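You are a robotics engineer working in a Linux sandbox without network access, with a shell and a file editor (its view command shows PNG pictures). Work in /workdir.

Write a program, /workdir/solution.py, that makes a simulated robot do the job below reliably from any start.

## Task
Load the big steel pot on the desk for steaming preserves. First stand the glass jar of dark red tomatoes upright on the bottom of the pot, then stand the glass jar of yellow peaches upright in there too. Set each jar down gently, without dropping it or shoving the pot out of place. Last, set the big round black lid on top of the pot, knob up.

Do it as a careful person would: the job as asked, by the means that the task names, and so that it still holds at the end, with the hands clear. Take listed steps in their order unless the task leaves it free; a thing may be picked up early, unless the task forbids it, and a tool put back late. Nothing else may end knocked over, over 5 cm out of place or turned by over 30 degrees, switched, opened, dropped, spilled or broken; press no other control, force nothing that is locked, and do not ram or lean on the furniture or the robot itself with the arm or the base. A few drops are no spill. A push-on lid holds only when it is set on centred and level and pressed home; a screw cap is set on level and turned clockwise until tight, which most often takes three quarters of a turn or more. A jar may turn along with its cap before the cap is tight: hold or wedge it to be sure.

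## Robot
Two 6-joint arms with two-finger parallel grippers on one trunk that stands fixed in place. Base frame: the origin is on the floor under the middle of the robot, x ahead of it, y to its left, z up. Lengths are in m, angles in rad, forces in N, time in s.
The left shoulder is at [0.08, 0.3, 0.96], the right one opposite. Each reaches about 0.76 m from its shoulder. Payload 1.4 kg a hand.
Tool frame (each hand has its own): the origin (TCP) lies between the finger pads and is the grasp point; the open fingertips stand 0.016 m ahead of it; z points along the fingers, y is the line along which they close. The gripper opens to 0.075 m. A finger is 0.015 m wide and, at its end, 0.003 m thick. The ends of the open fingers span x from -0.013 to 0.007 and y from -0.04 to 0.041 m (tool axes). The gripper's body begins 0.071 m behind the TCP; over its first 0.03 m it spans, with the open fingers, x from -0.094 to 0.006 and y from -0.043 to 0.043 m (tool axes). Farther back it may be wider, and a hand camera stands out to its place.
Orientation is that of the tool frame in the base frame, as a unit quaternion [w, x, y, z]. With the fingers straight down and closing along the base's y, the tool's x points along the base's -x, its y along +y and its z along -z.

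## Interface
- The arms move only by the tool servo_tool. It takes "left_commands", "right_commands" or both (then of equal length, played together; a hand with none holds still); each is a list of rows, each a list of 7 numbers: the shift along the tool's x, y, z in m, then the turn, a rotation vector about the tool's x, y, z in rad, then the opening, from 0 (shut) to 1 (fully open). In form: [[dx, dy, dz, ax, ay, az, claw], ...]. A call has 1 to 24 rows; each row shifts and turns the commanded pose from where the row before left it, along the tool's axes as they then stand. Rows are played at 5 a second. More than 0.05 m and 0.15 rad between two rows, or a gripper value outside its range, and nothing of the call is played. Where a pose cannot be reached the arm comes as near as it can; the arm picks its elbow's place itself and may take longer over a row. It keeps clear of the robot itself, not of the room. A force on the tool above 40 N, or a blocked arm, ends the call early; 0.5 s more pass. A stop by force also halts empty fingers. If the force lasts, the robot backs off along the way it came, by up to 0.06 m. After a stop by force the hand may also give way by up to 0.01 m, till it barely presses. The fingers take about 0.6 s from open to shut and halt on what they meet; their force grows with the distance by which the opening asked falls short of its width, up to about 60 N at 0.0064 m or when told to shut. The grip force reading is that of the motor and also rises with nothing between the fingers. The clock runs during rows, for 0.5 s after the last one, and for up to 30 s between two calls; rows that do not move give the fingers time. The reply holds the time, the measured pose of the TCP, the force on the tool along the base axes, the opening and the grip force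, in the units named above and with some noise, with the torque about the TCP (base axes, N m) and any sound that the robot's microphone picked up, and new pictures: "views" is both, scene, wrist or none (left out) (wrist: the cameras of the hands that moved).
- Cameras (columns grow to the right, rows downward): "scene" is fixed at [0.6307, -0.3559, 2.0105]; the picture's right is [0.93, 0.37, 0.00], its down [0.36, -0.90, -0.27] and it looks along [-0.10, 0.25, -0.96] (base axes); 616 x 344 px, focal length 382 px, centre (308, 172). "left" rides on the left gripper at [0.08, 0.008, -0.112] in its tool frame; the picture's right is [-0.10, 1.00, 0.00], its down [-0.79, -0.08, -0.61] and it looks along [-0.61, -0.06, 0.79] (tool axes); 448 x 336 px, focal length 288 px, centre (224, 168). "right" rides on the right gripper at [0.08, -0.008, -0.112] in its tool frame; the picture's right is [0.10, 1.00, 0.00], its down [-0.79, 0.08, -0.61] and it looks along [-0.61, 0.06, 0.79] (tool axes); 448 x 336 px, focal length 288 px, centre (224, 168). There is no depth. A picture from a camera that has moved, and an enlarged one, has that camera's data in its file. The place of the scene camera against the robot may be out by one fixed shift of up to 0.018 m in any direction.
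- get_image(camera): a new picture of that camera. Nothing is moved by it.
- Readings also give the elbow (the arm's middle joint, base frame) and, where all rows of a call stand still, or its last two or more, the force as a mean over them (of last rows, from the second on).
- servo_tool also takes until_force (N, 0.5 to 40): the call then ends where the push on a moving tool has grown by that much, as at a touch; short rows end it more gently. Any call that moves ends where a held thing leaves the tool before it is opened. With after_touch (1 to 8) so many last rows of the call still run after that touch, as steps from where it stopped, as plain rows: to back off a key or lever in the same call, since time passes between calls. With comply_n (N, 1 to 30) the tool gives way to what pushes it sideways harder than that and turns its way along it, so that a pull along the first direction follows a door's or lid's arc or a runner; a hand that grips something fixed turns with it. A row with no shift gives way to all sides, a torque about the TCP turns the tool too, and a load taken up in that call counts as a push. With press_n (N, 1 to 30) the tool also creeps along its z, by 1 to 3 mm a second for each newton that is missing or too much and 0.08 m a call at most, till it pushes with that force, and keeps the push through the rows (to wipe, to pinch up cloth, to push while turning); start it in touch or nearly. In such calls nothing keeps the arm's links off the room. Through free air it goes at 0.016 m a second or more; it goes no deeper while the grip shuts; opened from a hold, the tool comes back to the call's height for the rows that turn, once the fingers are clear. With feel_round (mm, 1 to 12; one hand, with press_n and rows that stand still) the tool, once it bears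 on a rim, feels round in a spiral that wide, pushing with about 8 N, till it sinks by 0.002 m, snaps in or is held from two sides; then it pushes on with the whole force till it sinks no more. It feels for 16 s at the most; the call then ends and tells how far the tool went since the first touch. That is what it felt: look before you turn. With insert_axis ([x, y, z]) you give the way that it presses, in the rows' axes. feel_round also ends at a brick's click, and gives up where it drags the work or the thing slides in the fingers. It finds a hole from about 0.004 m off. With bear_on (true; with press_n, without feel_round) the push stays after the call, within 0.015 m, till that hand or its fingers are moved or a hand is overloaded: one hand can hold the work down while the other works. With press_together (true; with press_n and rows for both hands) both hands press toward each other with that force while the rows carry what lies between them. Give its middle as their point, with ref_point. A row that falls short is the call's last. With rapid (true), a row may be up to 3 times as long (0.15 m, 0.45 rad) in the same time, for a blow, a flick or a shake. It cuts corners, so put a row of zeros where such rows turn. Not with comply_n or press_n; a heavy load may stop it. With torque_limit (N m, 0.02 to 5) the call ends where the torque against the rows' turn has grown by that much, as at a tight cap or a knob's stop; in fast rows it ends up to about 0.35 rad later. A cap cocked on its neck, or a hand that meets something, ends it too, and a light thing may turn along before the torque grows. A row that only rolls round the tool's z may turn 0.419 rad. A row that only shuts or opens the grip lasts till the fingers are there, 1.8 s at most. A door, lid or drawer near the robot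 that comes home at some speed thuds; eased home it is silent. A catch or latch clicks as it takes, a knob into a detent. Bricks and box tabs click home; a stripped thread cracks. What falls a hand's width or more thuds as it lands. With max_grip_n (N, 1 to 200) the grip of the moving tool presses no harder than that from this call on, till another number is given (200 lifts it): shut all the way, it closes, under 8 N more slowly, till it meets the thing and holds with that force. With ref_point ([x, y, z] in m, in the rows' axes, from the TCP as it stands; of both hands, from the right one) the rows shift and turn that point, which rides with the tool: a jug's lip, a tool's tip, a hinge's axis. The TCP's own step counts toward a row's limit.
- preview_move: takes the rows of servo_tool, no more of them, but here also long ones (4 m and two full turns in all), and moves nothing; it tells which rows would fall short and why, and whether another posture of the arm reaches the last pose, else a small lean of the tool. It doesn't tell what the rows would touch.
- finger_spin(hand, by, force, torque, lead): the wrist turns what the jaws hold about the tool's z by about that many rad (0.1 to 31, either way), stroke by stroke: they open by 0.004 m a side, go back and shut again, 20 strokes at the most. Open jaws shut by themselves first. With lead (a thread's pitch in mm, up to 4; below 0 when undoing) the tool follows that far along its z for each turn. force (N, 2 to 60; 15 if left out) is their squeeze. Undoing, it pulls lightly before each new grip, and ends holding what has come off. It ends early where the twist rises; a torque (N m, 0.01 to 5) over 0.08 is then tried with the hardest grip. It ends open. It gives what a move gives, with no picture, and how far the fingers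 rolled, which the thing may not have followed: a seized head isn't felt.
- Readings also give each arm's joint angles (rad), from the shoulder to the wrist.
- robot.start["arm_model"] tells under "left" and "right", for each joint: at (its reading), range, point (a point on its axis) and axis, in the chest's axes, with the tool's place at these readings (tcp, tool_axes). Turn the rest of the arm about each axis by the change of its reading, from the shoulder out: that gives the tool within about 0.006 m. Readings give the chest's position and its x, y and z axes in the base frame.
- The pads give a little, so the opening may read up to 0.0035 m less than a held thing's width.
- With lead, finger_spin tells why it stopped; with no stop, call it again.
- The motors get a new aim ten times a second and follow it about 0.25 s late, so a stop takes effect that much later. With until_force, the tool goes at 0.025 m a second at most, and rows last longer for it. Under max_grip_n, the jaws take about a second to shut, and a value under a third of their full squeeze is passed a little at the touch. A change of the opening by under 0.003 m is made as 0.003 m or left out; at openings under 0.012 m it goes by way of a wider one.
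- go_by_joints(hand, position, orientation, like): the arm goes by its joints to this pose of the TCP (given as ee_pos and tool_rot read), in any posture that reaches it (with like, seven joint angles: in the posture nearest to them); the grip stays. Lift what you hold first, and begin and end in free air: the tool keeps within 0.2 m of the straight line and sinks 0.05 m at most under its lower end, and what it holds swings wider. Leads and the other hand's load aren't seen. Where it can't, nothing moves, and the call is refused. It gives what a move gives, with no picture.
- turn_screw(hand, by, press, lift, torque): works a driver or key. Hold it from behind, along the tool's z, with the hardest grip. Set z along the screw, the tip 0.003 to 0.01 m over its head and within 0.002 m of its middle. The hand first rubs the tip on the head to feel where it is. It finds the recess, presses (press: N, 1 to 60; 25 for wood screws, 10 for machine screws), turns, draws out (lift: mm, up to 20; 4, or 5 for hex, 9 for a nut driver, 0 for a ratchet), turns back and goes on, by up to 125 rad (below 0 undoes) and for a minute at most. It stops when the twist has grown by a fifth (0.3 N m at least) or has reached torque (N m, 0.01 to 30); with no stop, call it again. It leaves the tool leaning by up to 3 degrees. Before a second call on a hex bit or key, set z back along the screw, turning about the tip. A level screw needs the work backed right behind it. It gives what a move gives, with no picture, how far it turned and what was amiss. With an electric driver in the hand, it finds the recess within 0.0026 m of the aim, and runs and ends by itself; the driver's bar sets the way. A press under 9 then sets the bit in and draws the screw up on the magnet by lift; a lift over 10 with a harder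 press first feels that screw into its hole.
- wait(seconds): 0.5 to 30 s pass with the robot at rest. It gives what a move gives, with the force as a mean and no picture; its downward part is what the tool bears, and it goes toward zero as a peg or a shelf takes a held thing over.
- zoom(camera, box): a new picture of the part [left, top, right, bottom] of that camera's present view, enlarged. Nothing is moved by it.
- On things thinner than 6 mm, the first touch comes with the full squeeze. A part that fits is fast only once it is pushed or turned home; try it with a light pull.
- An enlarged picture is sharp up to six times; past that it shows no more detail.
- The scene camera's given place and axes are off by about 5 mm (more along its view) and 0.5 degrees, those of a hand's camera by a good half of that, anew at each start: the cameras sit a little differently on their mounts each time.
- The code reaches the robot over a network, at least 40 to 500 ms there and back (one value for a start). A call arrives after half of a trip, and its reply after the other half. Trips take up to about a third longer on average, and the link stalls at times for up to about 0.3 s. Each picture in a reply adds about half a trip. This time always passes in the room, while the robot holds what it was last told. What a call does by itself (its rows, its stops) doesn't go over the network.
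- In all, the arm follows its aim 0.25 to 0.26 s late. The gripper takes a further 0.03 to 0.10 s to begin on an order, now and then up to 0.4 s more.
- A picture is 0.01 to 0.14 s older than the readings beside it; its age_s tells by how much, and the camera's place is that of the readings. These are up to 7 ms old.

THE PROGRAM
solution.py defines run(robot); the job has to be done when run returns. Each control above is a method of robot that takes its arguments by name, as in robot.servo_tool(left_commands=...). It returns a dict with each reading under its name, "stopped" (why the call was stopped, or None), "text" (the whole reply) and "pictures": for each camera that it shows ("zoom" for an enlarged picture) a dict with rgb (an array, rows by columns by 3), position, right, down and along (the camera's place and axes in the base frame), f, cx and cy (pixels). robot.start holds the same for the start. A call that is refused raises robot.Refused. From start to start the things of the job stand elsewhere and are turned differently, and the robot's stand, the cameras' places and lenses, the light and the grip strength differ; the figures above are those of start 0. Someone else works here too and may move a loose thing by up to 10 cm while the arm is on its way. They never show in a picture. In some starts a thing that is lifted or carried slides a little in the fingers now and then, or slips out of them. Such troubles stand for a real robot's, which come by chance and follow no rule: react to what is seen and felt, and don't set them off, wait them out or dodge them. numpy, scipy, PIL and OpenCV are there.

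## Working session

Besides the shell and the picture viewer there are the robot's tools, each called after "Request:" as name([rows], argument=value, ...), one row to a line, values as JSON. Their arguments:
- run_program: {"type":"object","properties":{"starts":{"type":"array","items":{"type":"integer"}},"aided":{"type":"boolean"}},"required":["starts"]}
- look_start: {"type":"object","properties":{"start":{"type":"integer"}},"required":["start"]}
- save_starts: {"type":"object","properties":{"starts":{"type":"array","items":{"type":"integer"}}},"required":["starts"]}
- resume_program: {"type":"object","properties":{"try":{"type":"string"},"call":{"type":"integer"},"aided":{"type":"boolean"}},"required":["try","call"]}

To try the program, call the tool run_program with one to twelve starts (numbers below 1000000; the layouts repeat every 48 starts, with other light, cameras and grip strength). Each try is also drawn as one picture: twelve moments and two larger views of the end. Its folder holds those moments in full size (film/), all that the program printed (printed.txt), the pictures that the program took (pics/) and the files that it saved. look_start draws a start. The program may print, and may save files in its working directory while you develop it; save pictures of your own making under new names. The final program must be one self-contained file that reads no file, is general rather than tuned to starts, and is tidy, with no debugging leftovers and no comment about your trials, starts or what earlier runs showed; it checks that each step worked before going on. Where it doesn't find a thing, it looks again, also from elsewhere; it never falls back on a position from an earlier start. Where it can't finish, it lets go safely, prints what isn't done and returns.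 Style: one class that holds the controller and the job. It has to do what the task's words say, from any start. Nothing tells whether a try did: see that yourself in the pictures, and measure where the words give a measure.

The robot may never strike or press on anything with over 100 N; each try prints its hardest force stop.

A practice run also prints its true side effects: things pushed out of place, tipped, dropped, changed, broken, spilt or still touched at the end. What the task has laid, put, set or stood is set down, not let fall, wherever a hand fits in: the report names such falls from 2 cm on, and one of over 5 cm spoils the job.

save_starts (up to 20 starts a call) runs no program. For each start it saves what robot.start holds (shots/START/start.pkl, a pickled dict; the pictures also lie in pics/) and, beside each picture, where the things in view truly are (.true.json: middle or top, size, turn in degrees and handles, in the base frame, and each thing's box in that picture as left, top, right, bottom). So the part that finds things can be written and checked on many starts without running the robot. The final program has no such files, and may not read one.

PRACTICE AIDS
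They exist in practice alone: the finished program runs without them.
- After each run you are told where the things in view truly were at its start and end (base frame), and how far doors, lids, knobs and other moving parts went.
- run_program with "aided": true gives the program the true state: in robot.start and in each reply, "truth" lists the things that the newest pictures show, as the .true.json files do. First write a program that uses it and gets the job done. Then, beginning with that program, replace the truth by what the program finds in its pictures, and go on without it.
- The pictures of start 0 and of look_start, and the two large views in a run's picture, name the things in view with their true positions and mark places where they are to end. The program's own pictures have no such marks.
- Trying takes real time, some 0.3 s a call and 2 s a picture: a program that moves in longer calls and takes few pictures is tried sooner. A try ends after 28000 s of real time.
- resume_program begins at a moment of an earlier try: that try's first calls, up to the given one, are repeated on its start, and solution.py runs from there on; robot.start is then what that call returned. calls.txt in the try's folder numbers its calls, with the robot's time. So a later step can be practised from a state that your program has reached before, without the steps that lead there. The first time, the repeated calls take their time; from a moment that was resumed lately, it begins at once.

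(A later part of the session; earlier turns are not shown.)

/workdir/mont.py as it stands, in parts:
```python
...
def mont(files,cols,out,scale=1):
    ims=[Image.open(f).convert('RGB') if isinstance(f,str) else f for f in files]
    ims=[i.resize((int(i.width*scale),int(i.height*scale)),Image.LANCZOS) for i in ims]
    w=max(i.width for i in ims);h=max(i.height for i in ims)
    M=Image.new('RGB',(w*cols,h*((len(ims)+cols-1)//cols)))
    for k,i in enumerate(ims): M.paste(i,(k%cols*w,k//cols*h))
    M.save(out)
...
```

View /tmp/m.png

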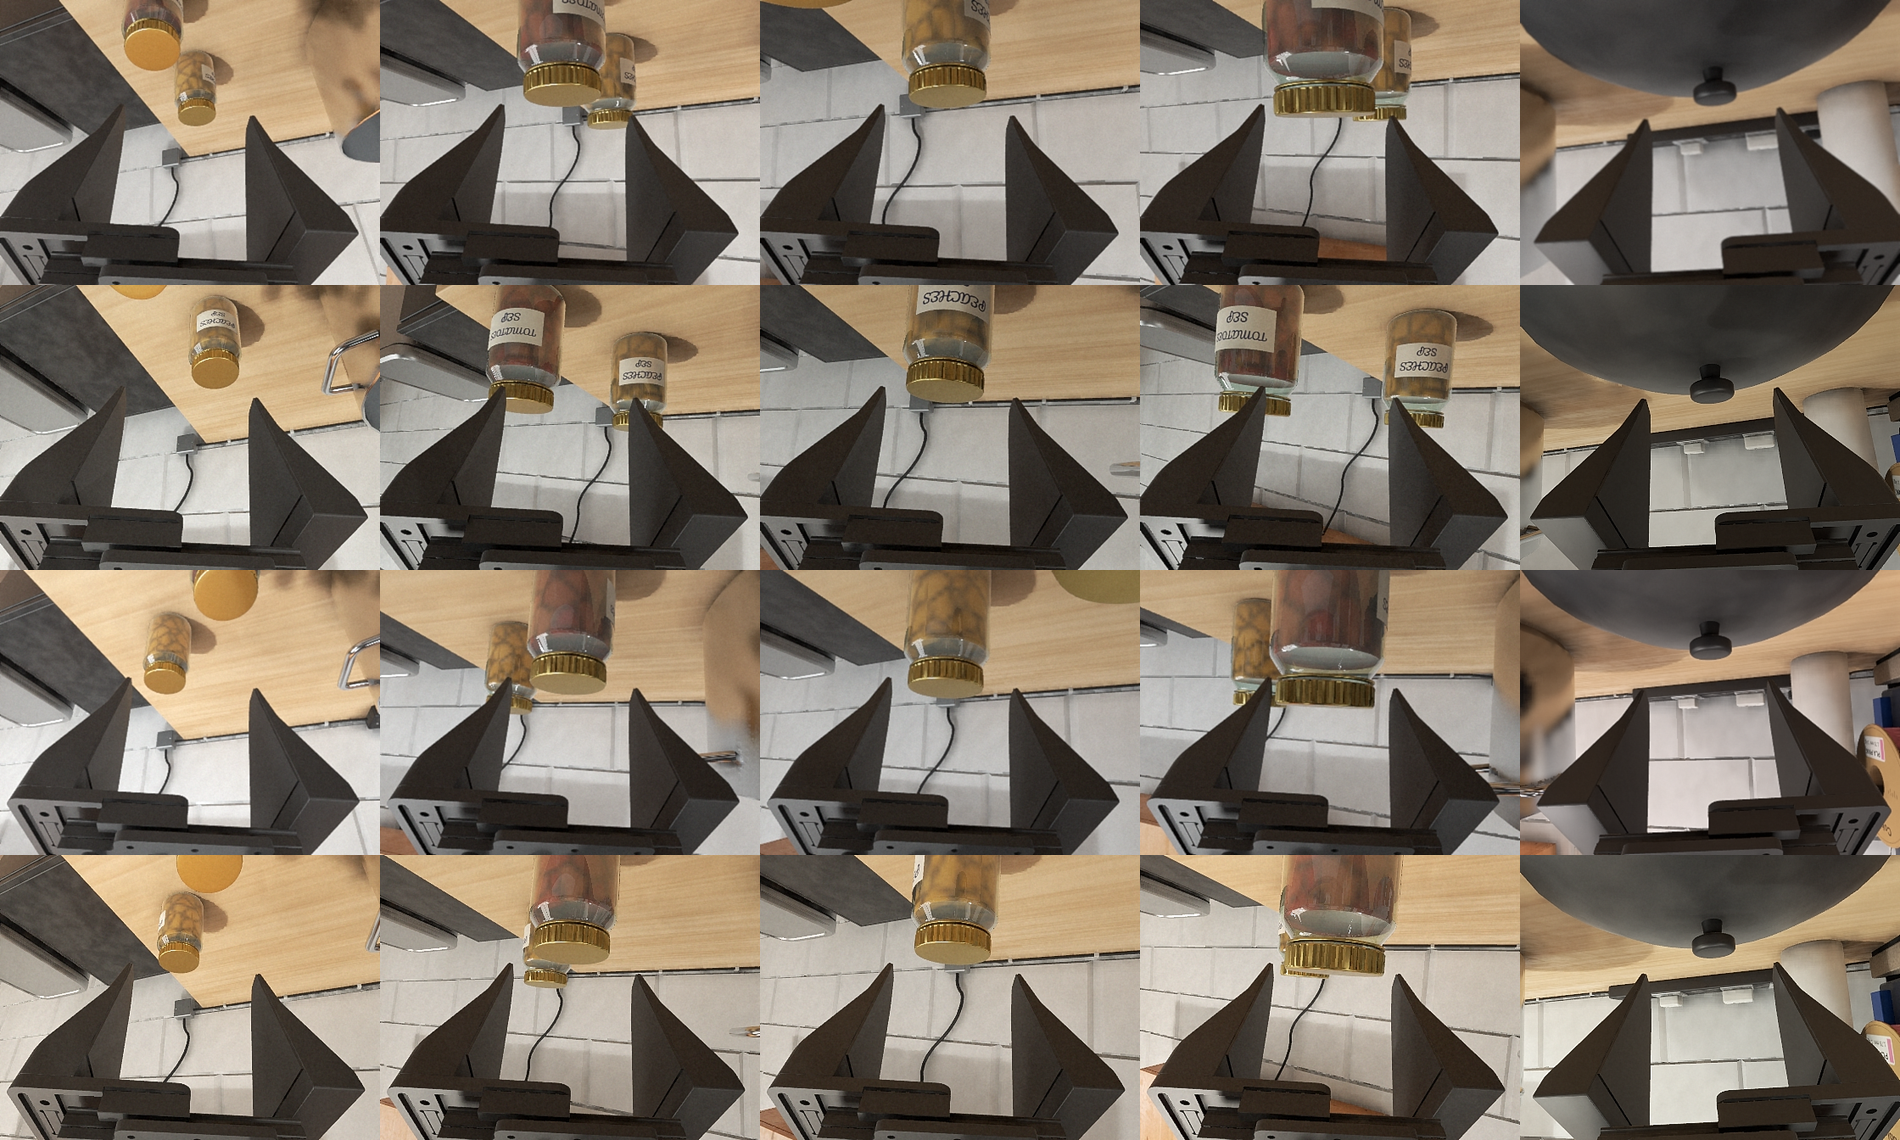

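```bash
cd /workdir && ls -la && cat lib.py
```

```text
total 64
drwxr-xr-x   6 agent agent 4096 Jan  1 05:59 .
drwxr-xr-x  22 root  root  4096 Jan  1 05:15 ..
-rw-r--r--   1 agent agent 1236 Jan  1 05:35 e1.py
-rw-r--r--   1 agent agent 2876 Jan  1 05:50 e2.py
-rw-r--r--   1 agent agent 2027 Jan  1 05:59 e3.py
-rw-r--r--   1 agent agent 3106 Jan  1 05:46 feas.py
-rw-r--r--   1 agent agent 6737 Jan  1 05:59 lib.py
-rw-r--r--   1 agent agent  534 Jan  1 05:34 mont.py
drwxr-xr-x   2 agent agent 4096 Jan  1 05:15 pics
drwxr-xr-x  20 agent agent 4096 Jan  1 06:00 runs
drwxr-xr-x 102 agent agent 4096 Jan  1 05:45 shots
-rw-r--r--   1 agent agent 8764 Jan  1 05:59 solution.py
drwxr-xr-x   3 agent agent 4096 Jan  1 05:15 start0
import numpy as np, pickle, time
from scipy.spatial.transform import Rotation as Rot
def quat2R(q): return Rot.from_quat([q[1],q[2],q[3],q[0]]).as_matrix()
def rv(v): return Rot.from_rotvec(v).as_matrix()
def logR(R): return Rot.from_matrix(R).as_rotvec()
def grip_R(az,tilt):
    a=np.array([np.cos(az),np.sin(az),0.]); u=np.array([0,0,1.])
    z=a*np.sin(tilt)-u*np.cos(tilt); x=-a*np.cos(tilt)-u*np.sin(tilt)
    return np.stack([x,np.cross(z,x),z],1)
BASE={'left':np.array([0.06,0.3,0.96]),'right':np.array([0.06,-0.3,0.96])}
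L1,L2,L3,L4,OFF=0.26404,0.25225,0.074,0.1663,0.044
def ik(hand,p,R):
    p=np.asarray(p,float); x,y,z=R[...,0],R[...,1],R[...,2]
    w=p-L4*z-OFF*x-BASE[hand]
    az=np.arctan2(w[...,1],w[...,0]); c,s=np.cos(az),np.sin(az)
    zr=z[...,0]*c+z[...,1]*s; zs=-z[...,0]*s+z[...,1]*c
    pitch=np.arctan2(zr,z[...,2])%(2*np.pi)
    r=np.hypot(w[...,0],w[...,1])-0.02-L3*np.sin(pitch); h=w[...,2]-L3*np.cos(pitch)
    d=np.hypot(r,h)
    bend=np.arccos(np.clip((d*d-L1*L1-L2*L2)/(2*L1*L2),-1,1))
    q2=np.arctan2(r,h)-np.arctan2(L2*np.sin(bend),L1+L2*np.cos(bend))
    q5=pitch-q2-bend-0.2402
    q6=np.arcsin(np.clip(zs,-1,1))
    n=np.stack([np.cos(pitch)*c,np.cos(pitch)*s,-np.sin(pitch)],-1)
    q7=np.arctan2(-(y*n).sum(-1),(x*n).sum(-1))
    return np.stack([az,q2,bend+0.2402,q5,q6,q7],-1),d
def proj(c,p):
    d=np.array(p)-c['position']; z=d@c['along']
    return np.stack([c['cx']+c['f']*(d@c['right'])/z, c['cy']+c['f']*(d@c['down'])/z],-1), z
class Dev:
    def __init__(s,robot):
        s.r=robot; s.o=robot.start; s.log=[]
        s.cmd={h:s.pose(h) for h in ('left','right')}; s.claw={'left':1.,'right':1.}
        s.scene=robot.start['pictures']['scene']
    def pose(s,h): return np.array(s.o[h+'_ee_pos']),quat2R(s.o[h+'_tool_rot'])
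    def rows(s,h,way,step=0.03,turn=0.1):
        p,R=s.cmd[h]; out=[]
        for p1,R1 in way:
            p1=np.array(p1,float); w=logR(R.T@R1)
            n=max(1,int(np.ceil(max(np.linalg.norm(p1-p)/step,np.linalg.norm(w)/turn))))
            d=(p1-p)/n
            for i in range(n):
                out.append([*(R.T@d),*(w/n),s.claw[h]]); R=R@rv(w/n)
            p=p1
        s.cmd[h]=(p,R)
        return [[float(x) for x in r] for r in out]
    def go(s,h,way,step=0.03,turn=0.1,hold=0,**k):
        rows=s.rows(h,way,step,turn)+[[0,0,0,0,0,0,s.claw[h]]]*hold
        for i in range(0,len(rows),24):
            s.o=s.r.servo_tool(**{h+'_commands':rows[i:i+24]},**k)
            if s.o['stopped']: print('STOP',s.o['text']); break
        s.rep(h)
    def rep(s,h):
        p,R=s.pose(h); pc,Rc=s.cmd[h]
        print(f"t{s.o['time']:.1f} {h} cmd",np.round(pc,4),'err mm',np.round((p-pc)*1e3,1),'deg',np.round(np.degrees(logR(R@Rc.T)),2),'F',s.o[h+'_wrist_force'],'w',s.o[h+'_gripper_width'],s.o[h+'_grip_force'],'q',s.o[h+'_joint angles'])
    def pic(s,cam,tag=''):
        s.o=s.r.get_image(camera=cam); s.log.append((tag,s.o)); return s.o['pictures'][cam]
    def zm(s,p,r,tag=''):
        (u,v),z=proj(s.scene,p); h=s.scene['f']*r/z
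        o=s.r.zoom(camera='scene',box=[int(max(u-h,0)),int(max(v-h,0)),int(min(u+h,616)),int(min(v+h,344))]); s.log.append((tag,{**s.o,**o})); return o['pictures']['zoom']
    def save(s): pickle.dump([(t,dict(o)) for t,o in s.log],open('log.pkl','wb'))
    def things(s,name,o=None): return [t for t in (o or s.r.start)['truth'] if t['name']==name]
    def to(s,h,way,step=0.03,turn=0.1,fix=0,hold=0,**k):
        p,R=s.pose(h); pc,Rc=s.cmd[h]
        D=Rc@R.T
        s.go(h,[(np.array(a)+pc-p,D@b) for a,b in way],step,turn,hold,**k)
        p,R=s.pose(h); print('    miss',np.round((p-way[-1][0])*1e3,1),np.round(np.degrees(logR(R@way[-1][1].T)),1),s.o['stopped'])
        if fix: s.to(h,way[-1:],step,turn,fix-1)
    def look(s,cam,tag=''):
        o=s.r.get_image(camera=cam); o={**s.o,**o}; s.log.append((tag,o)); s.truth=o.get('truth')
        for t in s.truth or []:
            if 'centre' in t and t['centre'] not in [u.get('centre') for u in s.r.start['truth']]: print('      ',tag,t['name'],t['centre'],t.get('tilt'),end=';')
        print()
        return o['pictures'][cam]
def fk(hand,q):
    az,q2,q4,q5,q6,q7=q
    a=np.array([np.cos(az),np.sin(az),0]); u=np.array([0,0,1.]); s=np.cross(u,a)
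    dr=lambda t:a*np.sin(t)+u*np.cos(t)
    sh=BASE[hand]+0.02*a; el=sh+L1*dr(q2); w5=el+L2*dr(q2+q4-0.2402); l=dr(q2+q4+q5); n=dr(q2+q4+q5+np.pi/2); w6=w5+L3*l
    z=l*np.cos(q6)+s*np.sin(q6); y0=np.cross(z,n)
    x=n*np.cos(q7)+y0*np.sin(q7); R=np.stack([x,np.cross(z,x),z],1)
    p=w6+L4*z+OFF*x
    J=np.stack([np.cross(ax,p-pt) for ax,pt in((u,BASE[hand]),(s,sh),(s,el),(s,w5),(np.cross(l,s),w6),(z,w6))],1)
    return p,R,J
KP=np.array([80,80,80,10,10,10.]); HF=np.array([0.003,0.012,0.012,0.010,0.004,0.004])
class Dev2(Dev):
    def __init__(s,robot):
        super().__init__(robot); s.W={'left':0.,'right':0.}; s.jl=[]
        s.qc={h:ik(h,*s.cmd[h])[0] for h in s.cmd}
    def q(s,h): return ik(h,*s.pose(h))[0]
    def sag(s,h,q,W): return -W*fk(h,q)[2][2]/KP
    def play(s,h,qs,**k):
        rows=[]; p,R,_=fk(h,s.qc[h])
        for q in qs:
            p1,R1,_=fk(h,q); rows.append([float(x) for x in [*(R.T@(p1-p)),*logR(R.T@R1),s.claw[h]]]); p,R=p1,R1
        for i in range(0,len(rows),24):
            s.o=s.r.servo_tool(**{h+'_commands':rows[i:i+24]},**k)
            if s.o['stopped']: print('STOP',s.o['text']); break
        s.qc[h]=np.array(qs[-1]); s.jl.append((h,s.qc[h].copy(),s.q(h),s.W[h],s.o[h+'_wrist_force']))
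    def mv(s,h,way,step=0.03,turn=0.1,W=None,fix=0,tag=''):
        p,R=s.pose(h); q0=s.q(h); W0=s.W[h]; W=W0 if W is None else W
        res=s.qc[h]-(q0-s.sag(h,q0,W0)); Q=[]
        for p1,R1 in way:
            p1=np.array(p1,float); w=logR(R.T@R1)
            n=max(1,int(np.ceil(max(np.linalg.norm(p1-p)/step,np.linalg.norm(w)/turn,abs(W-W0)/1.0))))
            for i in range(1,n+1): Q.append(ik(h,p+(p1-p)*i/n,R@rv(w*i/n))[0])
            p,R=p1,R1
        qs=[]; qp=q0
        for i,q in enumerate(Q):
            res=np.clip(res+np.clip((q-qp)*4,-0.012,0.012),-HF,HF); qp=q
            qs.append(q-s.sag(h,q,W0+(W-W0)*(i+1)/len(Q))+res)
        s.W[h]=W; s.play(h,qs)
        pm,Rm=s.pose(h); q=s.q(h); lev=-fk(h,q)[2][2]
        print(f"{tag} t{s.o['time']:.1f} miss",np.round((pm-p)*1e3,1),np.round(np.degrees(logR(Rm@R.T)),1),'dq',np.round((q-s.qc[h]-s.sag(h,q,W))*1e3),'ff',np.round(-res*1e3),'W5 %.2f'%((q-s.qc[h])[3]*10/lev[3]),'F',s.o[h+'_wrist_force'],s.o[h+'_gripper_width'])
        if fix: s.mv(h,way[-1:],step,turn,fix=fix-1,tag='  fix')
    def grip(s,h,c):
        s.claw[h]=c; s.play(h,[s.qc[h]]); print('grip',s.o[h+'_gripper_width'],s.o[h+'_grip_force'])
    def save(s):
        super().save(); pickle.dump(s.jl,open('jl.pkl','wb'))
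```

```bash
cd /workdir && cat e2.py && echo ------- && cat e3.py && echo ------- && cat feas.py && cat mont.py
```

```text
def run(robot):
    d=Dev2(robot)
    try: job(d)
    finally: d.save()
def job(d):
    h='right'; rad=np.radians; U=np.array([0,0,1.])
    J=np.array(d.things('preserving jar')[0]['centre']); J[2]=0.880
    C=np.array(d.things('steel stock pot')[0]['centre'])
    p,R=d.pose(h); az0=np.arctan2(p[1]+0.3,p[0]-0.06)
    az=np.arctan2(J[1]+0.3,J[0]-0.06); a=np.array([np.cos(az),np.sin(az),0]); G=grip_R(az,rad(55))
    d.mv(h,[(p+0.15*U,grip_R(az0,rad(45))),(J-0.08*a+0.15*U,grip_R(az,rad(30)))]); d.look(h)
    d.mv(h,[(J-0.07*a+0.04*U,G)],fix=1); d.look(h)
    d.mv(h,[(J-0.03*a+0.02*U,G)],fix=2); d.look(h)
    d.mv(h,[(J,G)],step=0.008,fix=1); d.look(h)
    d.grip(h,0); d.look(h,'shut')
    d.mv(h,[(J,G)],W=6); d.look(h,'load')
    d.mv(h,[(J+0.03*U,G)],step=0.008,W=7.5); d.look(h,'lift')
    d.mv(h,[(J+0.24*U,G)],step=0.02,fix=1); d.look(h,'high')
    a0=np.arctan2(C[1]+0.3,C[0]-0.06); a=np.array([np.cos(a0),np.sin(a0),0]); b=np.cross(U,a)
    T=C+0.04*a+0.05*b; T[2]=0.884; G=grip_R(a0+0.4,rad(55))
    d.mv(h,[(T+0.235*U-0.08*a,G)],step=0.02,fix=1); d.look(h,'over'); d.zm(C+0.11*U,0.2)
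    d.mv(h,[(T+0.13*U,G)],step=0.015,fix=1); d.look(h,'in'); d.zm(C+0.11*U,0.2)
    d.mv(h,[(T+0.02*U,G)],step=0.015,fix=1); d.look(h,'low'); d.zm(C+0.11*U,0.2)
    for i in range(8):
        d.mv(h,[(T+(0.016-0.004*i)*U,G)]); print(d.o[h+'_ee_pos'])
    d.look(h,'down')
    d.mv(h,[d.pose(h)],W=0); d.look(h,'unload')
    d.grip(h,1); d.look(h,'open')
    d.mv(h,[(T+0.13*U,G),(T+0.2*U-0.08*a,G)],step=0.015); d.look(h,'out')
    d.mv(h,[([0.35,-0.35,1.1],grip_R(0.6,rad(55)))]); d.look(h,'out')
    h='left'
    K=np.array(d.things('stock pot lid')[0]['handles'][0])
    az=np.arctan2(K[1]-0.3,K[0]-0.06); a=np.array([np.cos(az),np.sin(az),0]); G=grip_R(az,rad(55))
    p,R=d.pose(h)
    d.mv(h,[(p+0.12*U,grip_R(0,rad(30)))]); d.look(h)
    d.mv(h,[(K-0.1*a+0.06*U,G)],fix=1); d.look(h)
    d.mv(h,[(K-0.04*a+0.02*U,G)],fix=1); d.look(h)
    d.mv(h,[(K,G)],step=0.008,fix=1); d.look(h)
    d.grip(h,0); d.look(h,'shut')
    d.mv(h,[(K,G)],W=4); d.look(h,'load')
    d.mv(h,[(K+0.05*U,G)],step=0.008,W=6); d.look(h,'lift')
    q=d.q(h); W=(q-d.qc[h])[3]*10/-fk(h,q)[2][2][3]; d.W[h]=W
    d.mv(h,[(K+0.27*U,G)],step=0.02,fix=1); d.look(h,'high')
    d.mv('right',[([0.40,-0.25,1.0],grip_R(1.1,rad(60)))]); d.look('right','under')
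    d.mv('right',[([0.35,-0.35,1.1],grip_R(0.6,rad(55)))])
    a0=np.arctan2(C[1]-0.3,C[0]-0.06); a=np.array([np.cos(a0),np.sin(a0),0]);G=grip_R(a0,rad(55))
    T=C-0.1*a; T[2]=1.034
    d.mv(h,[(T+0.03*U,G)],step=0.02,fix=1); d.look(h,'over'); d.look('right'); d.zm(C+0.11*U,0.25)
    for i in range(12):
        d.mv(h,[(T+(0.026-0.004*i)*U,G)]); print(d.o[h+'_ee_pos'])
    d.look(h,'down')
    d.mv(h,[d.pose(h)],W=0); d.look(h,'unload')
    d.grip(h,1); d.look(h,'open'); d.look('right')
    d.mv(h,[(T+0.04*U-0.08*a,G)]);d.look(h,'away')
-------
def run(robot):
    import sys; sys.stdout=open('log.txt','w',buffering=1)
    d=Dev2(robot)
    try: job(d)
    finally: d.save()
def job(d):
    rad=np.radians; U=np.array([0,0,1.])
    d.log.append(('start',d.r.start))
    C=np.array(d.things('steel stock pot')[0]['centre']); K=np.array(d.things('stock pot lid')[0]['handles'][0])
    Js=[np.array(t['centre'])+[0,0,0.06] for t in d.things('preserving jar')]
    def A(az): return np.array([np.cos(az),np.sin(az),0])
    def azi(h,p): return np.arctan2(*(p-BASE[h])[1::-1])
    for h,pa in(('left',0.15),('right',-0.9)):
        p,R=d.pose(h); a0=azi(h,p); G=grip_R(a0,0)
        d.mv(h,[(p+0.1*U,G),(BASE[h]+0.33*A(a0)+0.1*U,grip_R(a0,rad(30))),(BASE[h]+0.33*A(pa)+0.1*U,grip_R(pa,rad(30)))],step=0.04,turn=0.12)
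    d.look('scene','scene'); d.zm(C+0.11*U,0.19,'zpot'); d.zm(K-0.05*U,0.19,'zlid')
    for J in Js: d.zm(J,0.08,'zjar')
    h='right'
    a0=azi(h,(Js[0]+Js[1])/2); d.mv(h,[(BASE[h]+0.36*A(a0)+0.1*U,grip_R(a0,rad(25)))],step=0.04,turn=0.12); d.look(h,'survey')
    for k,J in enumerate(Js):
        az=azi(h,J); a=A(az); G=grip_R(az,rad(55))
        d.mv(h,[(J-0.08*a+0.12*U,grip_R(az,rad(45))),(J-0.08*a+0.05*U,grip_R(az,rad(45)))]); d.look(h,f'jar{k}far')
        d.mv(h,[(J-0.035*a+(0.016 if k==0 else 0.045)*U,G)]); d.look(h,f'jar{k}near')
        d.mv(h,[(J-0.05*a+0.12*U,G)])
    az=azi(h,C); a=A(az); P=BASE[h]+min(0.5,np.linalg.norm((C-BASE[h])[:2])-0.1)*a; P[2]=1.06
    p,R=d.pose(h); p[2]=1.06
    d.mv(h,[(p,R),(P,grip_R(az,rad(40)))]); d.look(h,'pot')
    d.mv(h,[(BASE[h]+0.36*A(0)+0.1*U,grip_R(0,rad(35)))],step=0.04,turn=0.12)
    h='left'; az=azi(h,K); a=A(az); G=grip_R(az,rad(57)); d.look(h,'lidsurvey')
    d.mv(h,[(K-0.08*a+0.14*U,grip_R(az,rad(40))),(K-0.08*a+0.05*U,grip_R(az,rad(45)))]); d.look(h,'lidfar')
    d.mv(h,[(K-0.045*a+0.016*U,G)]); d.look(h,'lidnear')
    d.mv(h,[(K-0.01*a+0.006*U,G)]); d.look(h,'lidat')
    o=d.r.zoom(camera=h,box=[160,80,290,200]); d.log.append(('zknob',{**d.o,**o}))
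    d.mv(h,[(K-0.05*a+0.1*U,G)])
-------
from lib import *
import json
from scipy.optimize import differential_evolution
def gripRs(az,t):
    az,t=np.broadcast_arrays(az,t)
    a=np.stack([np.cos(az),np.sin(az),0*az],-1); u=np.array([0,0,1.])
    z=a*np.sin(t)[...,None]-u*np.cos(t)[...,None]; x=-a*np.cos(t)[...,None]-u*np.sin(t)[...,None]
    return np.stack([x,np.cross(z,x),z],-1)
S=[(0.087,-0.009,-0.121,0.019)]+[(x,-0.009,-0.123,0.008) for x in(0.0,0.02,0.04,0.06)]+[(-0.044,0,z,0.031) for z in(-0.1,-0.125,-0.15,-0.175)]+[(x,y,-0.064,0.011) for x in(0,-0.05,-0.095) for y in(-0.057,0.057)]+[(x,y,-0.082,0.011) for x in(0,-0.09) for y in(-0.034,0.034)]
S=np.array(S)
def hand_spheres(h,p,R):
    q,d=ik(h,p,R)
    P=p[...,None,:]+np.einsum('...ij,kj->...ki',R,S[:,:3])
    az=q[...,0]; pitch=q[...,1]+q[...,2]+q[...,3]
    a=np.stack([np.cos(az),np.sin(az),0*az],-1);u=np.array([0,0,1.])
    l=a*np.sin(pitch)[...,None]+u*np.cos(pitch)[...,None]; n=a*np.cos(pitch)[...,None]-u*np.sin(pitch)[...,None]
    w6=p-L4*R[...,2]-OFF*R[...,0]; w5=w6-L3*l
    el=BASE[h]+0.02*a+L1*(a*np.sin(q[...,1])[...,None]+u*np.cos(q[...,1])[...,None])
    E=np.stack([w6-0.06*n,w6-0.037*l,w5,w5*0.8+el*0.2,w5*0.6+el*0.4,w5*0.4+el*0.6],-2)
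    return np.concatenate([P,E],-2),np.r_[S[:,3],0.035,0.042,0.042,0.04,0.04,0.04],q,d
def potclear(P,r,c):
    rho=np.hypot(P[...,0]-c[0],P[...,1]-c[1])
    return (np.hypot(rho-0.144,np.maximum(P[...,2]-0.975,0))-0.002-r).min(-1)
def lay(s):
    t=json.load(open(f'shots/{s}/pics/000_scene.true.json'))['things']
    g=lambda n:[np.array(x['centre']) for x in t if x['name']==n]
    return g('steel stock pot')[0],g('preserving jar'),g('stock pot lid')[0]
def margin(c,dx,dy,az,t,reach=0.508):
    a0=np.arctan2(c[1]+0.3,c[0]-0.06)
    p=np.stack([c[0]+dx*np.cos(a0)-dy*np.sin(a0),c[1]+dx*np.sin(a0)+dy*np.cos(a0),0*dx+0.881],-1)
    R=gripRs(a0+az,t)
    P,r,q,d=hand_spheres('right',p,R)
    cl=np.minimum(potclear(P,r,c),0.142-0.041-np.hypot(dx,dy))
    lim=np.minimum(np.minimum(1.48-abs(q[...,3]),1.48-abs(q[...,4])),2.0-abs(q[...,5]))
    return np.minimum(np.minimum(cl,(reach-d)*5+0.02),lim+0.02),d
if __name__=='__main__':
  for rc in(0.44,0.48,0.52,0.56,0.58,0.6,0.62,0.63,0.64,0.66):
    c=np.array([0.06+rc,-0.3])
    for sg in(1,-1):
        f=lambda x:-margin(c,x[0],x[0]*0+0.052,x[1],x[2])[0]
        o=differential_evolution(f,[(-0.1,0.1),(-2.5,2.5),(0,1.3) if sg>0 else(-1.3,0)],vectorized=True,updating='deferred',popsize=100,seed=0,polish=False,maxiter=200)
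        print(rc,sg,'cl %.3f dx %.3f az %.0f tilt %.0f'%(-o.fun,o.x[0],*np.degrees(o.x[1:])),'d %.3f'%margin(c,o.x[:1],np.array([0.052]),o.x[1:2],o.x[2:])[1][0])
  print(np.sort([np.hypot(*(lay(s)[0][:2]-[0.06,-0.3])) for s in range(48)]).round(3))
  print(np.sort([np.hypot(*(j[:2]-[0.06,-0.3])) for s in range(48) for j in lay(s)[1]]).round(3))
  for s in range(48):
    c,j,l=lay(s); n=np.linalg.norm
    print(s,'L-lid %.3f L-pot %.3f R-lid %.3f R-pot %.3f lid-pot %.3f jar-pot %.3f %.3f jj %.3f'%(n(l[:2]-[.06,.3]),n(c[:2]-[.06,.3]),n(l[:2]-[.06,-.3]),n(c[:2]-[.06,-.3]),n(l[:2]-c[:2]),n(j[0][:2]-c[:2]),n(j[1][:2]-c[:2]),n(j[0]-j[1])))
import sys
from PIL import Image
def mont(files,cols,out,scale=1):
    ims=[Image.open(f).convert('RGB') if isinstance(f,str) else f for f in files]
    ims=[i.resize((int(i.width*scale),int(i.height*scale)),Image.LANCZOS) for i in ims]
    w=max(i.width for i in ims);h=max(i.height for i in ims)
    M=Image.new('RGB',(w*cols,h*((len(ims)+cols-1)//cols)))
    for k,i in enumerate(ims): M.paste(i,(k%cols*w,k//cols*h))
    M.save(out)
if __name__=='__main__':
    mont(sys.argv[3:],int(sys.argv[1]),'/tmp/m.png',float(sys.argv[2]))
```

```bash
cd /workdir && ls runs runs/011_start6 runs/011_start6/pics && cat runs/011_start6/log.txt | head -60 && python3 -c "
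import pickle
L=pickle.load(open('runs/011_start6/log.pkl','rb'))
for t,o in L:
    print(t,[k for k in o if k not in ('text',)][:3], list(o['pictures']))
print(L[0][1]['truth'])
print(L[0][1].keys())
print({k:(v if k!='rgb' else v.shape) for k,v in L[6][1]['pictures']['right'].items()})
"
```

```text
runs:
004_start24
005_start2
008_start2
009_start2
010_start1
010_start10
010_start19
010_start24
010_start3
010_start31
010_start32
010_start6
011_start10
011_start13
011_start19
011_start20
011_start24
011_start6

runs/011_start6:
calls.txt
film
film.png
jl.pkl
log.pkl
log.txt
pics
printed.txt
solution.py

runs/011_start6/pics:
000_left.json
000_left.png
000_right.json
000_right.png
000_scene.json
000_scene.png
004_scene.json
004_scene.png
005_zoom.json
005_zoom.png
006_zoom.json
006_zoom.png
007_zoom.json
007_zoom.png
008_zoom.json
008_zoom.png
010_right.json
010_right.png
013_right.json
013_right.png
015_right.json
015_right.png
019_right.json
019_right.png
021_right.json
021_right.png
025_right.json
025_right.png
027_left.json
027_left.png
029_left.json
029_left.png
032_left.json
032_left.png
034_left.json
034_left.png
035_zoom.json
035_zoom.png
 t2.6 miss [ 0.2 -0.  -0.5] [-0.  -0.2 -0.1] dq [-3. -3.  6.  3.  3.  5.] ff [-3. -0. -0. 10.  4.  4.] W5 0.38 F [2.5, 1.2, 2.5] 0.075
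 t6.8 miss [0.8 0.8 0.1] [-0.1 -0.2  0.2] dq [-1. -3.  4.  7. -2. -4.] ff [-3. -0. -0. 10. -4. -4.] W5 0.79 F [-0.5, -0.8, 1.2] 0.075
       scene filament printer door [0.495, 0.767, 1.099] None;
 t10.5 miss [-1.2  1.1 -0.5] [0.3 0.4 0.1] dq [ -3. -10.  10.  -1.  -1.   3.] ff [ -3. -12.  12. -10.  -4.   4.] W5 -0.21 F [-0.7, -0.3, -1.9] 0.075
       survey filament printer door [0.495, 0.767, 1.099] None;
 t12.9 miss [-1.5  0.3 -3.1] [0.4 0.4 0. ] dq [-1. -7. -8. 11.  1. -1.] ff [  3. -12. -12.  10.  -4.   0.] W5 0.79 F [0.8, -0.4, 2.0] 0.075
       jar0far filament printer door [0.495, 0.767, 1.099] None;
 t14.7 miss [-3.2  2.1 -3.9] [ 0.3  0.5 -0.1] dq [ -2. -13.   0.   9.   1.  -3.] ff [ -3. -12. -12.  10.   4.  -4.] W5 0.53 F [-1.7, -0.7, 2.9] 0.075
       jar0near filament printer door [0.495, 0.767, 1.099] None;
 t16.6 miss [0.6 1.9 1.3] [-0.2 -0.2  0.4] dq [  6.   6.  15. -11.  -3.   1.] ff [  1.  12.  12. -10.  -4.   3.] W5 -0.66 F [-0.9, 0.9, -4.0] 0.075
 t18.9 miss [-0.3  1.4 -3.4] [0.1 0.5 0.3] dq [ -1.  -5. -11.  11.  -3.   2.] ff [ -3. -12. -12.  10.  -4.   4.] W5 0.84 F [0.1, -0.1, 2.3] 0.075
       jar1far filament printer door [0.495, 0.767, 1.099] None;
 t20.5 miss [-2.6 -0.8 -3.7] [ 0.2  0.6 -0.4] dq [  1. -10.  -7.  14.  -2.  -1.] ff [  3. -12. -12.  10.   2.  -4.] W5 0.80 F [0.2, 0.7, 3.7] 0.075
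       jar1near filament printer door [0.495, 0.767, 1.099] None;
 t22.2 miss [-0.8  1.5  0.8] [0.  0.2 0.1] dq [-0.  9. 11. -3. -5.  5.] ff [ -3.  12.  12. -10.  -4.   4.] W5 -0.15 F [-1.9, 0.1, -4.1] 0.075
 t25.4 miss [-0.7 -0.3 -1.3] [-0.   0.2 -0.1] dq [ -3. -13.  16. -10.   3.  -2.] ff [ -3. -12.  12. -10.   4.  -4.] W5 -0.84 F [-5.5, -2.7, -5.9] 0.075
       pot filament printer door [0.495, 0.767, 1.099] None;
 t27.2 miss [ 0.   0.  -0.9] [-0.1  0.2  0.1] dq [ 4.  2. 12. -9. -5.  2.] ff [  3.  -1.  12. -10.  -3.   4.] W5 -0.88 F [-4.5, 1.2, -3.9] 0.075
       lidsurvey filament printer door [0.495, 0.767, 1.099] None;
 t30.1 miss [-1.7 -0.8 -1.5] [-0.   0.3 -0.1] dq [  1. -12.  -8.  11.   4.  -5.] ff [  3. -12. -12.  10.   4.  -4.] W5 0.80 F [-0.4, -0.2, 2.3] 0.075

 t31.8 miss [-2.4 -0.1 -3.1] [ 0.1  0.2 -0.2] dq [-3. -8. -3.  1.  2. -1.] ff [ -3. -12. -12.  10.   3.  -4.] W5 0.06 F [0.0, -0.1, 4.3] 0.075

 t33.2 miss [0.7 0.  0.3] [ 0.1 -0.1  0.2] dq [ -4. -11.  11. -12.   2.   2.] ff [ -3. -12.  12. -10.  -2.   4.] W5 -0.67 F [-6.5, 0.8, 3.1] 0.075
       lidat mains adapter [0.986, 0.27, 0.803] 0;
 t35.5 miss [-3.  -0.2 -2.4] [0.1 0.3 0.1] dq [ -5.   8.  -0. -13.   8.  -5.] ff [ -3.  12. -12. -10.   4.  -4.] W5 -0.74 F [4.3, 0.2, -0.3] 0.075
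start ['stopped', 'time', 'left_ee_pos'] ['scene', 'right', 'left']
scene ['stopped', 'time', 'left_ee_pos'] ['scene']
zpot ['stopped', 'time', 'left_ee_pos'] ['zoom']
zlid ['stopped', 'time', 'left_ee_pos'] ['zoom']
zjar ['stopped', 'time', 'left_ee_pos'] ['zoom']
zjar ['stopped', 'time', 'left_ee_pos'] ['zoom']
survey ['stopped', 'time', 'left_ee_pos'] ['right']
jar0far ['stopped', 'time', 'left_ee_pos'] ['right']
jar0near ['stopped', 'time', 'left_ee_pos'] ['right']
jar1far ['stopped', 'time', 'left_ee_pos'] ['right']
jar1near ['stopped', 'time', 'left_ee_pos'] ['right']
pot ['stopped', 'time', 'left_ee_pos'] ['right']
lidsurvey ['stopped', 'time', 'left_ee_pos'] ['left']
lidfar ['stopped', 'time', 'left_ee_pos'] ['left']
lidnear ['stopped', 'time', 'left_ee_pos'] ['left']
lidat ['stopped', 'time', 'left_ee_pos'] ['left']
zknob ['stopped', 'time', 'left_ee_pos'] ['zoom']
[{'name': 'preserving jar', 'centre': [0.408, -0.536, 0.82], 'size': [0.082, 0.082, 0.13], 'yaw': -159.0, 'tilt': 0, 'foot_top_z': [0.755, 0.885]}, {'name': 'stock pot', 'top': [0.529, -0.163, 0.759], 'size': [0.205, 0.205], 'yaw': 107.0}, {'name': 'preserving jar', 'centre': [0.57, -0.449, 0.82], 'size': [0.082, 0.082, 0.13], 'yaw': -83.0, 'tilt': 0, 'foot_top_z': [0.755, 0.885]}, {'name': 'stock pot lid', 'centre': [0.562, 0.27, 0.787], 'size': [0.302, 0.302, 0.065], 'yaw': -84.0, 'tilt': 0, 'foot_top_z': [0.755, 0.82], 'handles': [[0.562, 0.27, 0.814]]}, {'name': 'steel stock pot', 'centre': [0.529, -0.163, 0.865], 'size': [0.292, 0.36, 0.22], 'yaw': 107.0, 'tilt': 0, 'foot_top_z': [0.755, 0.975]}, {'name': 'filament spool', 'centre': [0.745, 0.524, 0.996], 'size': [0.196, 0.196, 0.064], 'yaw': 0.0, 'tilt': 90, 'foot_top_z': [0.898, 1.094]}, {'name': 'paper towel roll', 'centre': [0.81, 0.425, 0.895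], 'size': [0.11, 0.107, 0.28], 'yaw': 0.0, 'tilt': 0, 'foot_top_z': [0.755, 1.035]}]
dict_keys(['stopped', 'text', 'time', 'left_ee_pos', 'left_tool_rot', 'left_wrist_force', 'left_ft_torque', 'left_gripper_width', 'left_grip_force', 'left_joint angles', 'left_elbow', 'right_ee_pos', 'right_tool_rot', 'right_wrist_force', 'right_ft_torque', 'right_gripper_width', 'right_grip_force', 'right_joint angles', 'right_elbow', 'chest position', 'chest axes', 'truth', 'pictures', 'arm_model'])
{'position': array([ 0.2747, -0.4043,  1.1284]), 'right': array([ 0.3224,  0.9458, -0.038 ]), 'down': array([ 0.4542, -0.1193,  0.8828]), 'along': array([ 0.8305, -0.3019, -0.4681]), 'f': 288.2, 'cx': 224.0, 'cy': 168.0, 'age_s': 0.093, 'rgb': (336, 448, 3)}
```

View /workdir/start0/pics/000_scene.png

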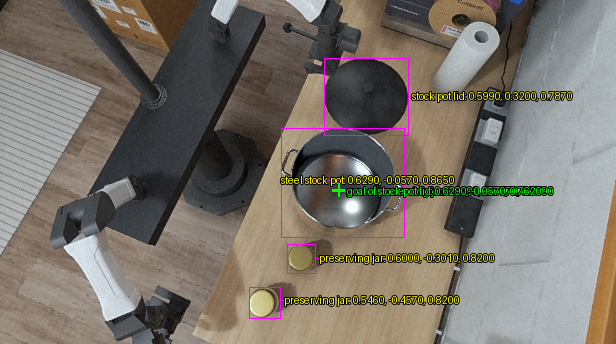

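```bash
cd /workdir && python3 - <<'E'
import pickle
from PIL import Image
from mont import mont
L=pickle.load(open('runs/011_start6/log.pkl','rb'))
ims=[Image.fromarray(list(o['pictures'].values())[0]['rgb']) for t,o in L[6:]]
mont(ims,4,'/tmp/m.png',1)
ims=[Image.fromarray(list(o['pictures'].values())[0]['rgb']) for t,o in L[0:6]]
mont(ims,3,'/tmp/m2.png',1)
E
```

```text
(no output)
```

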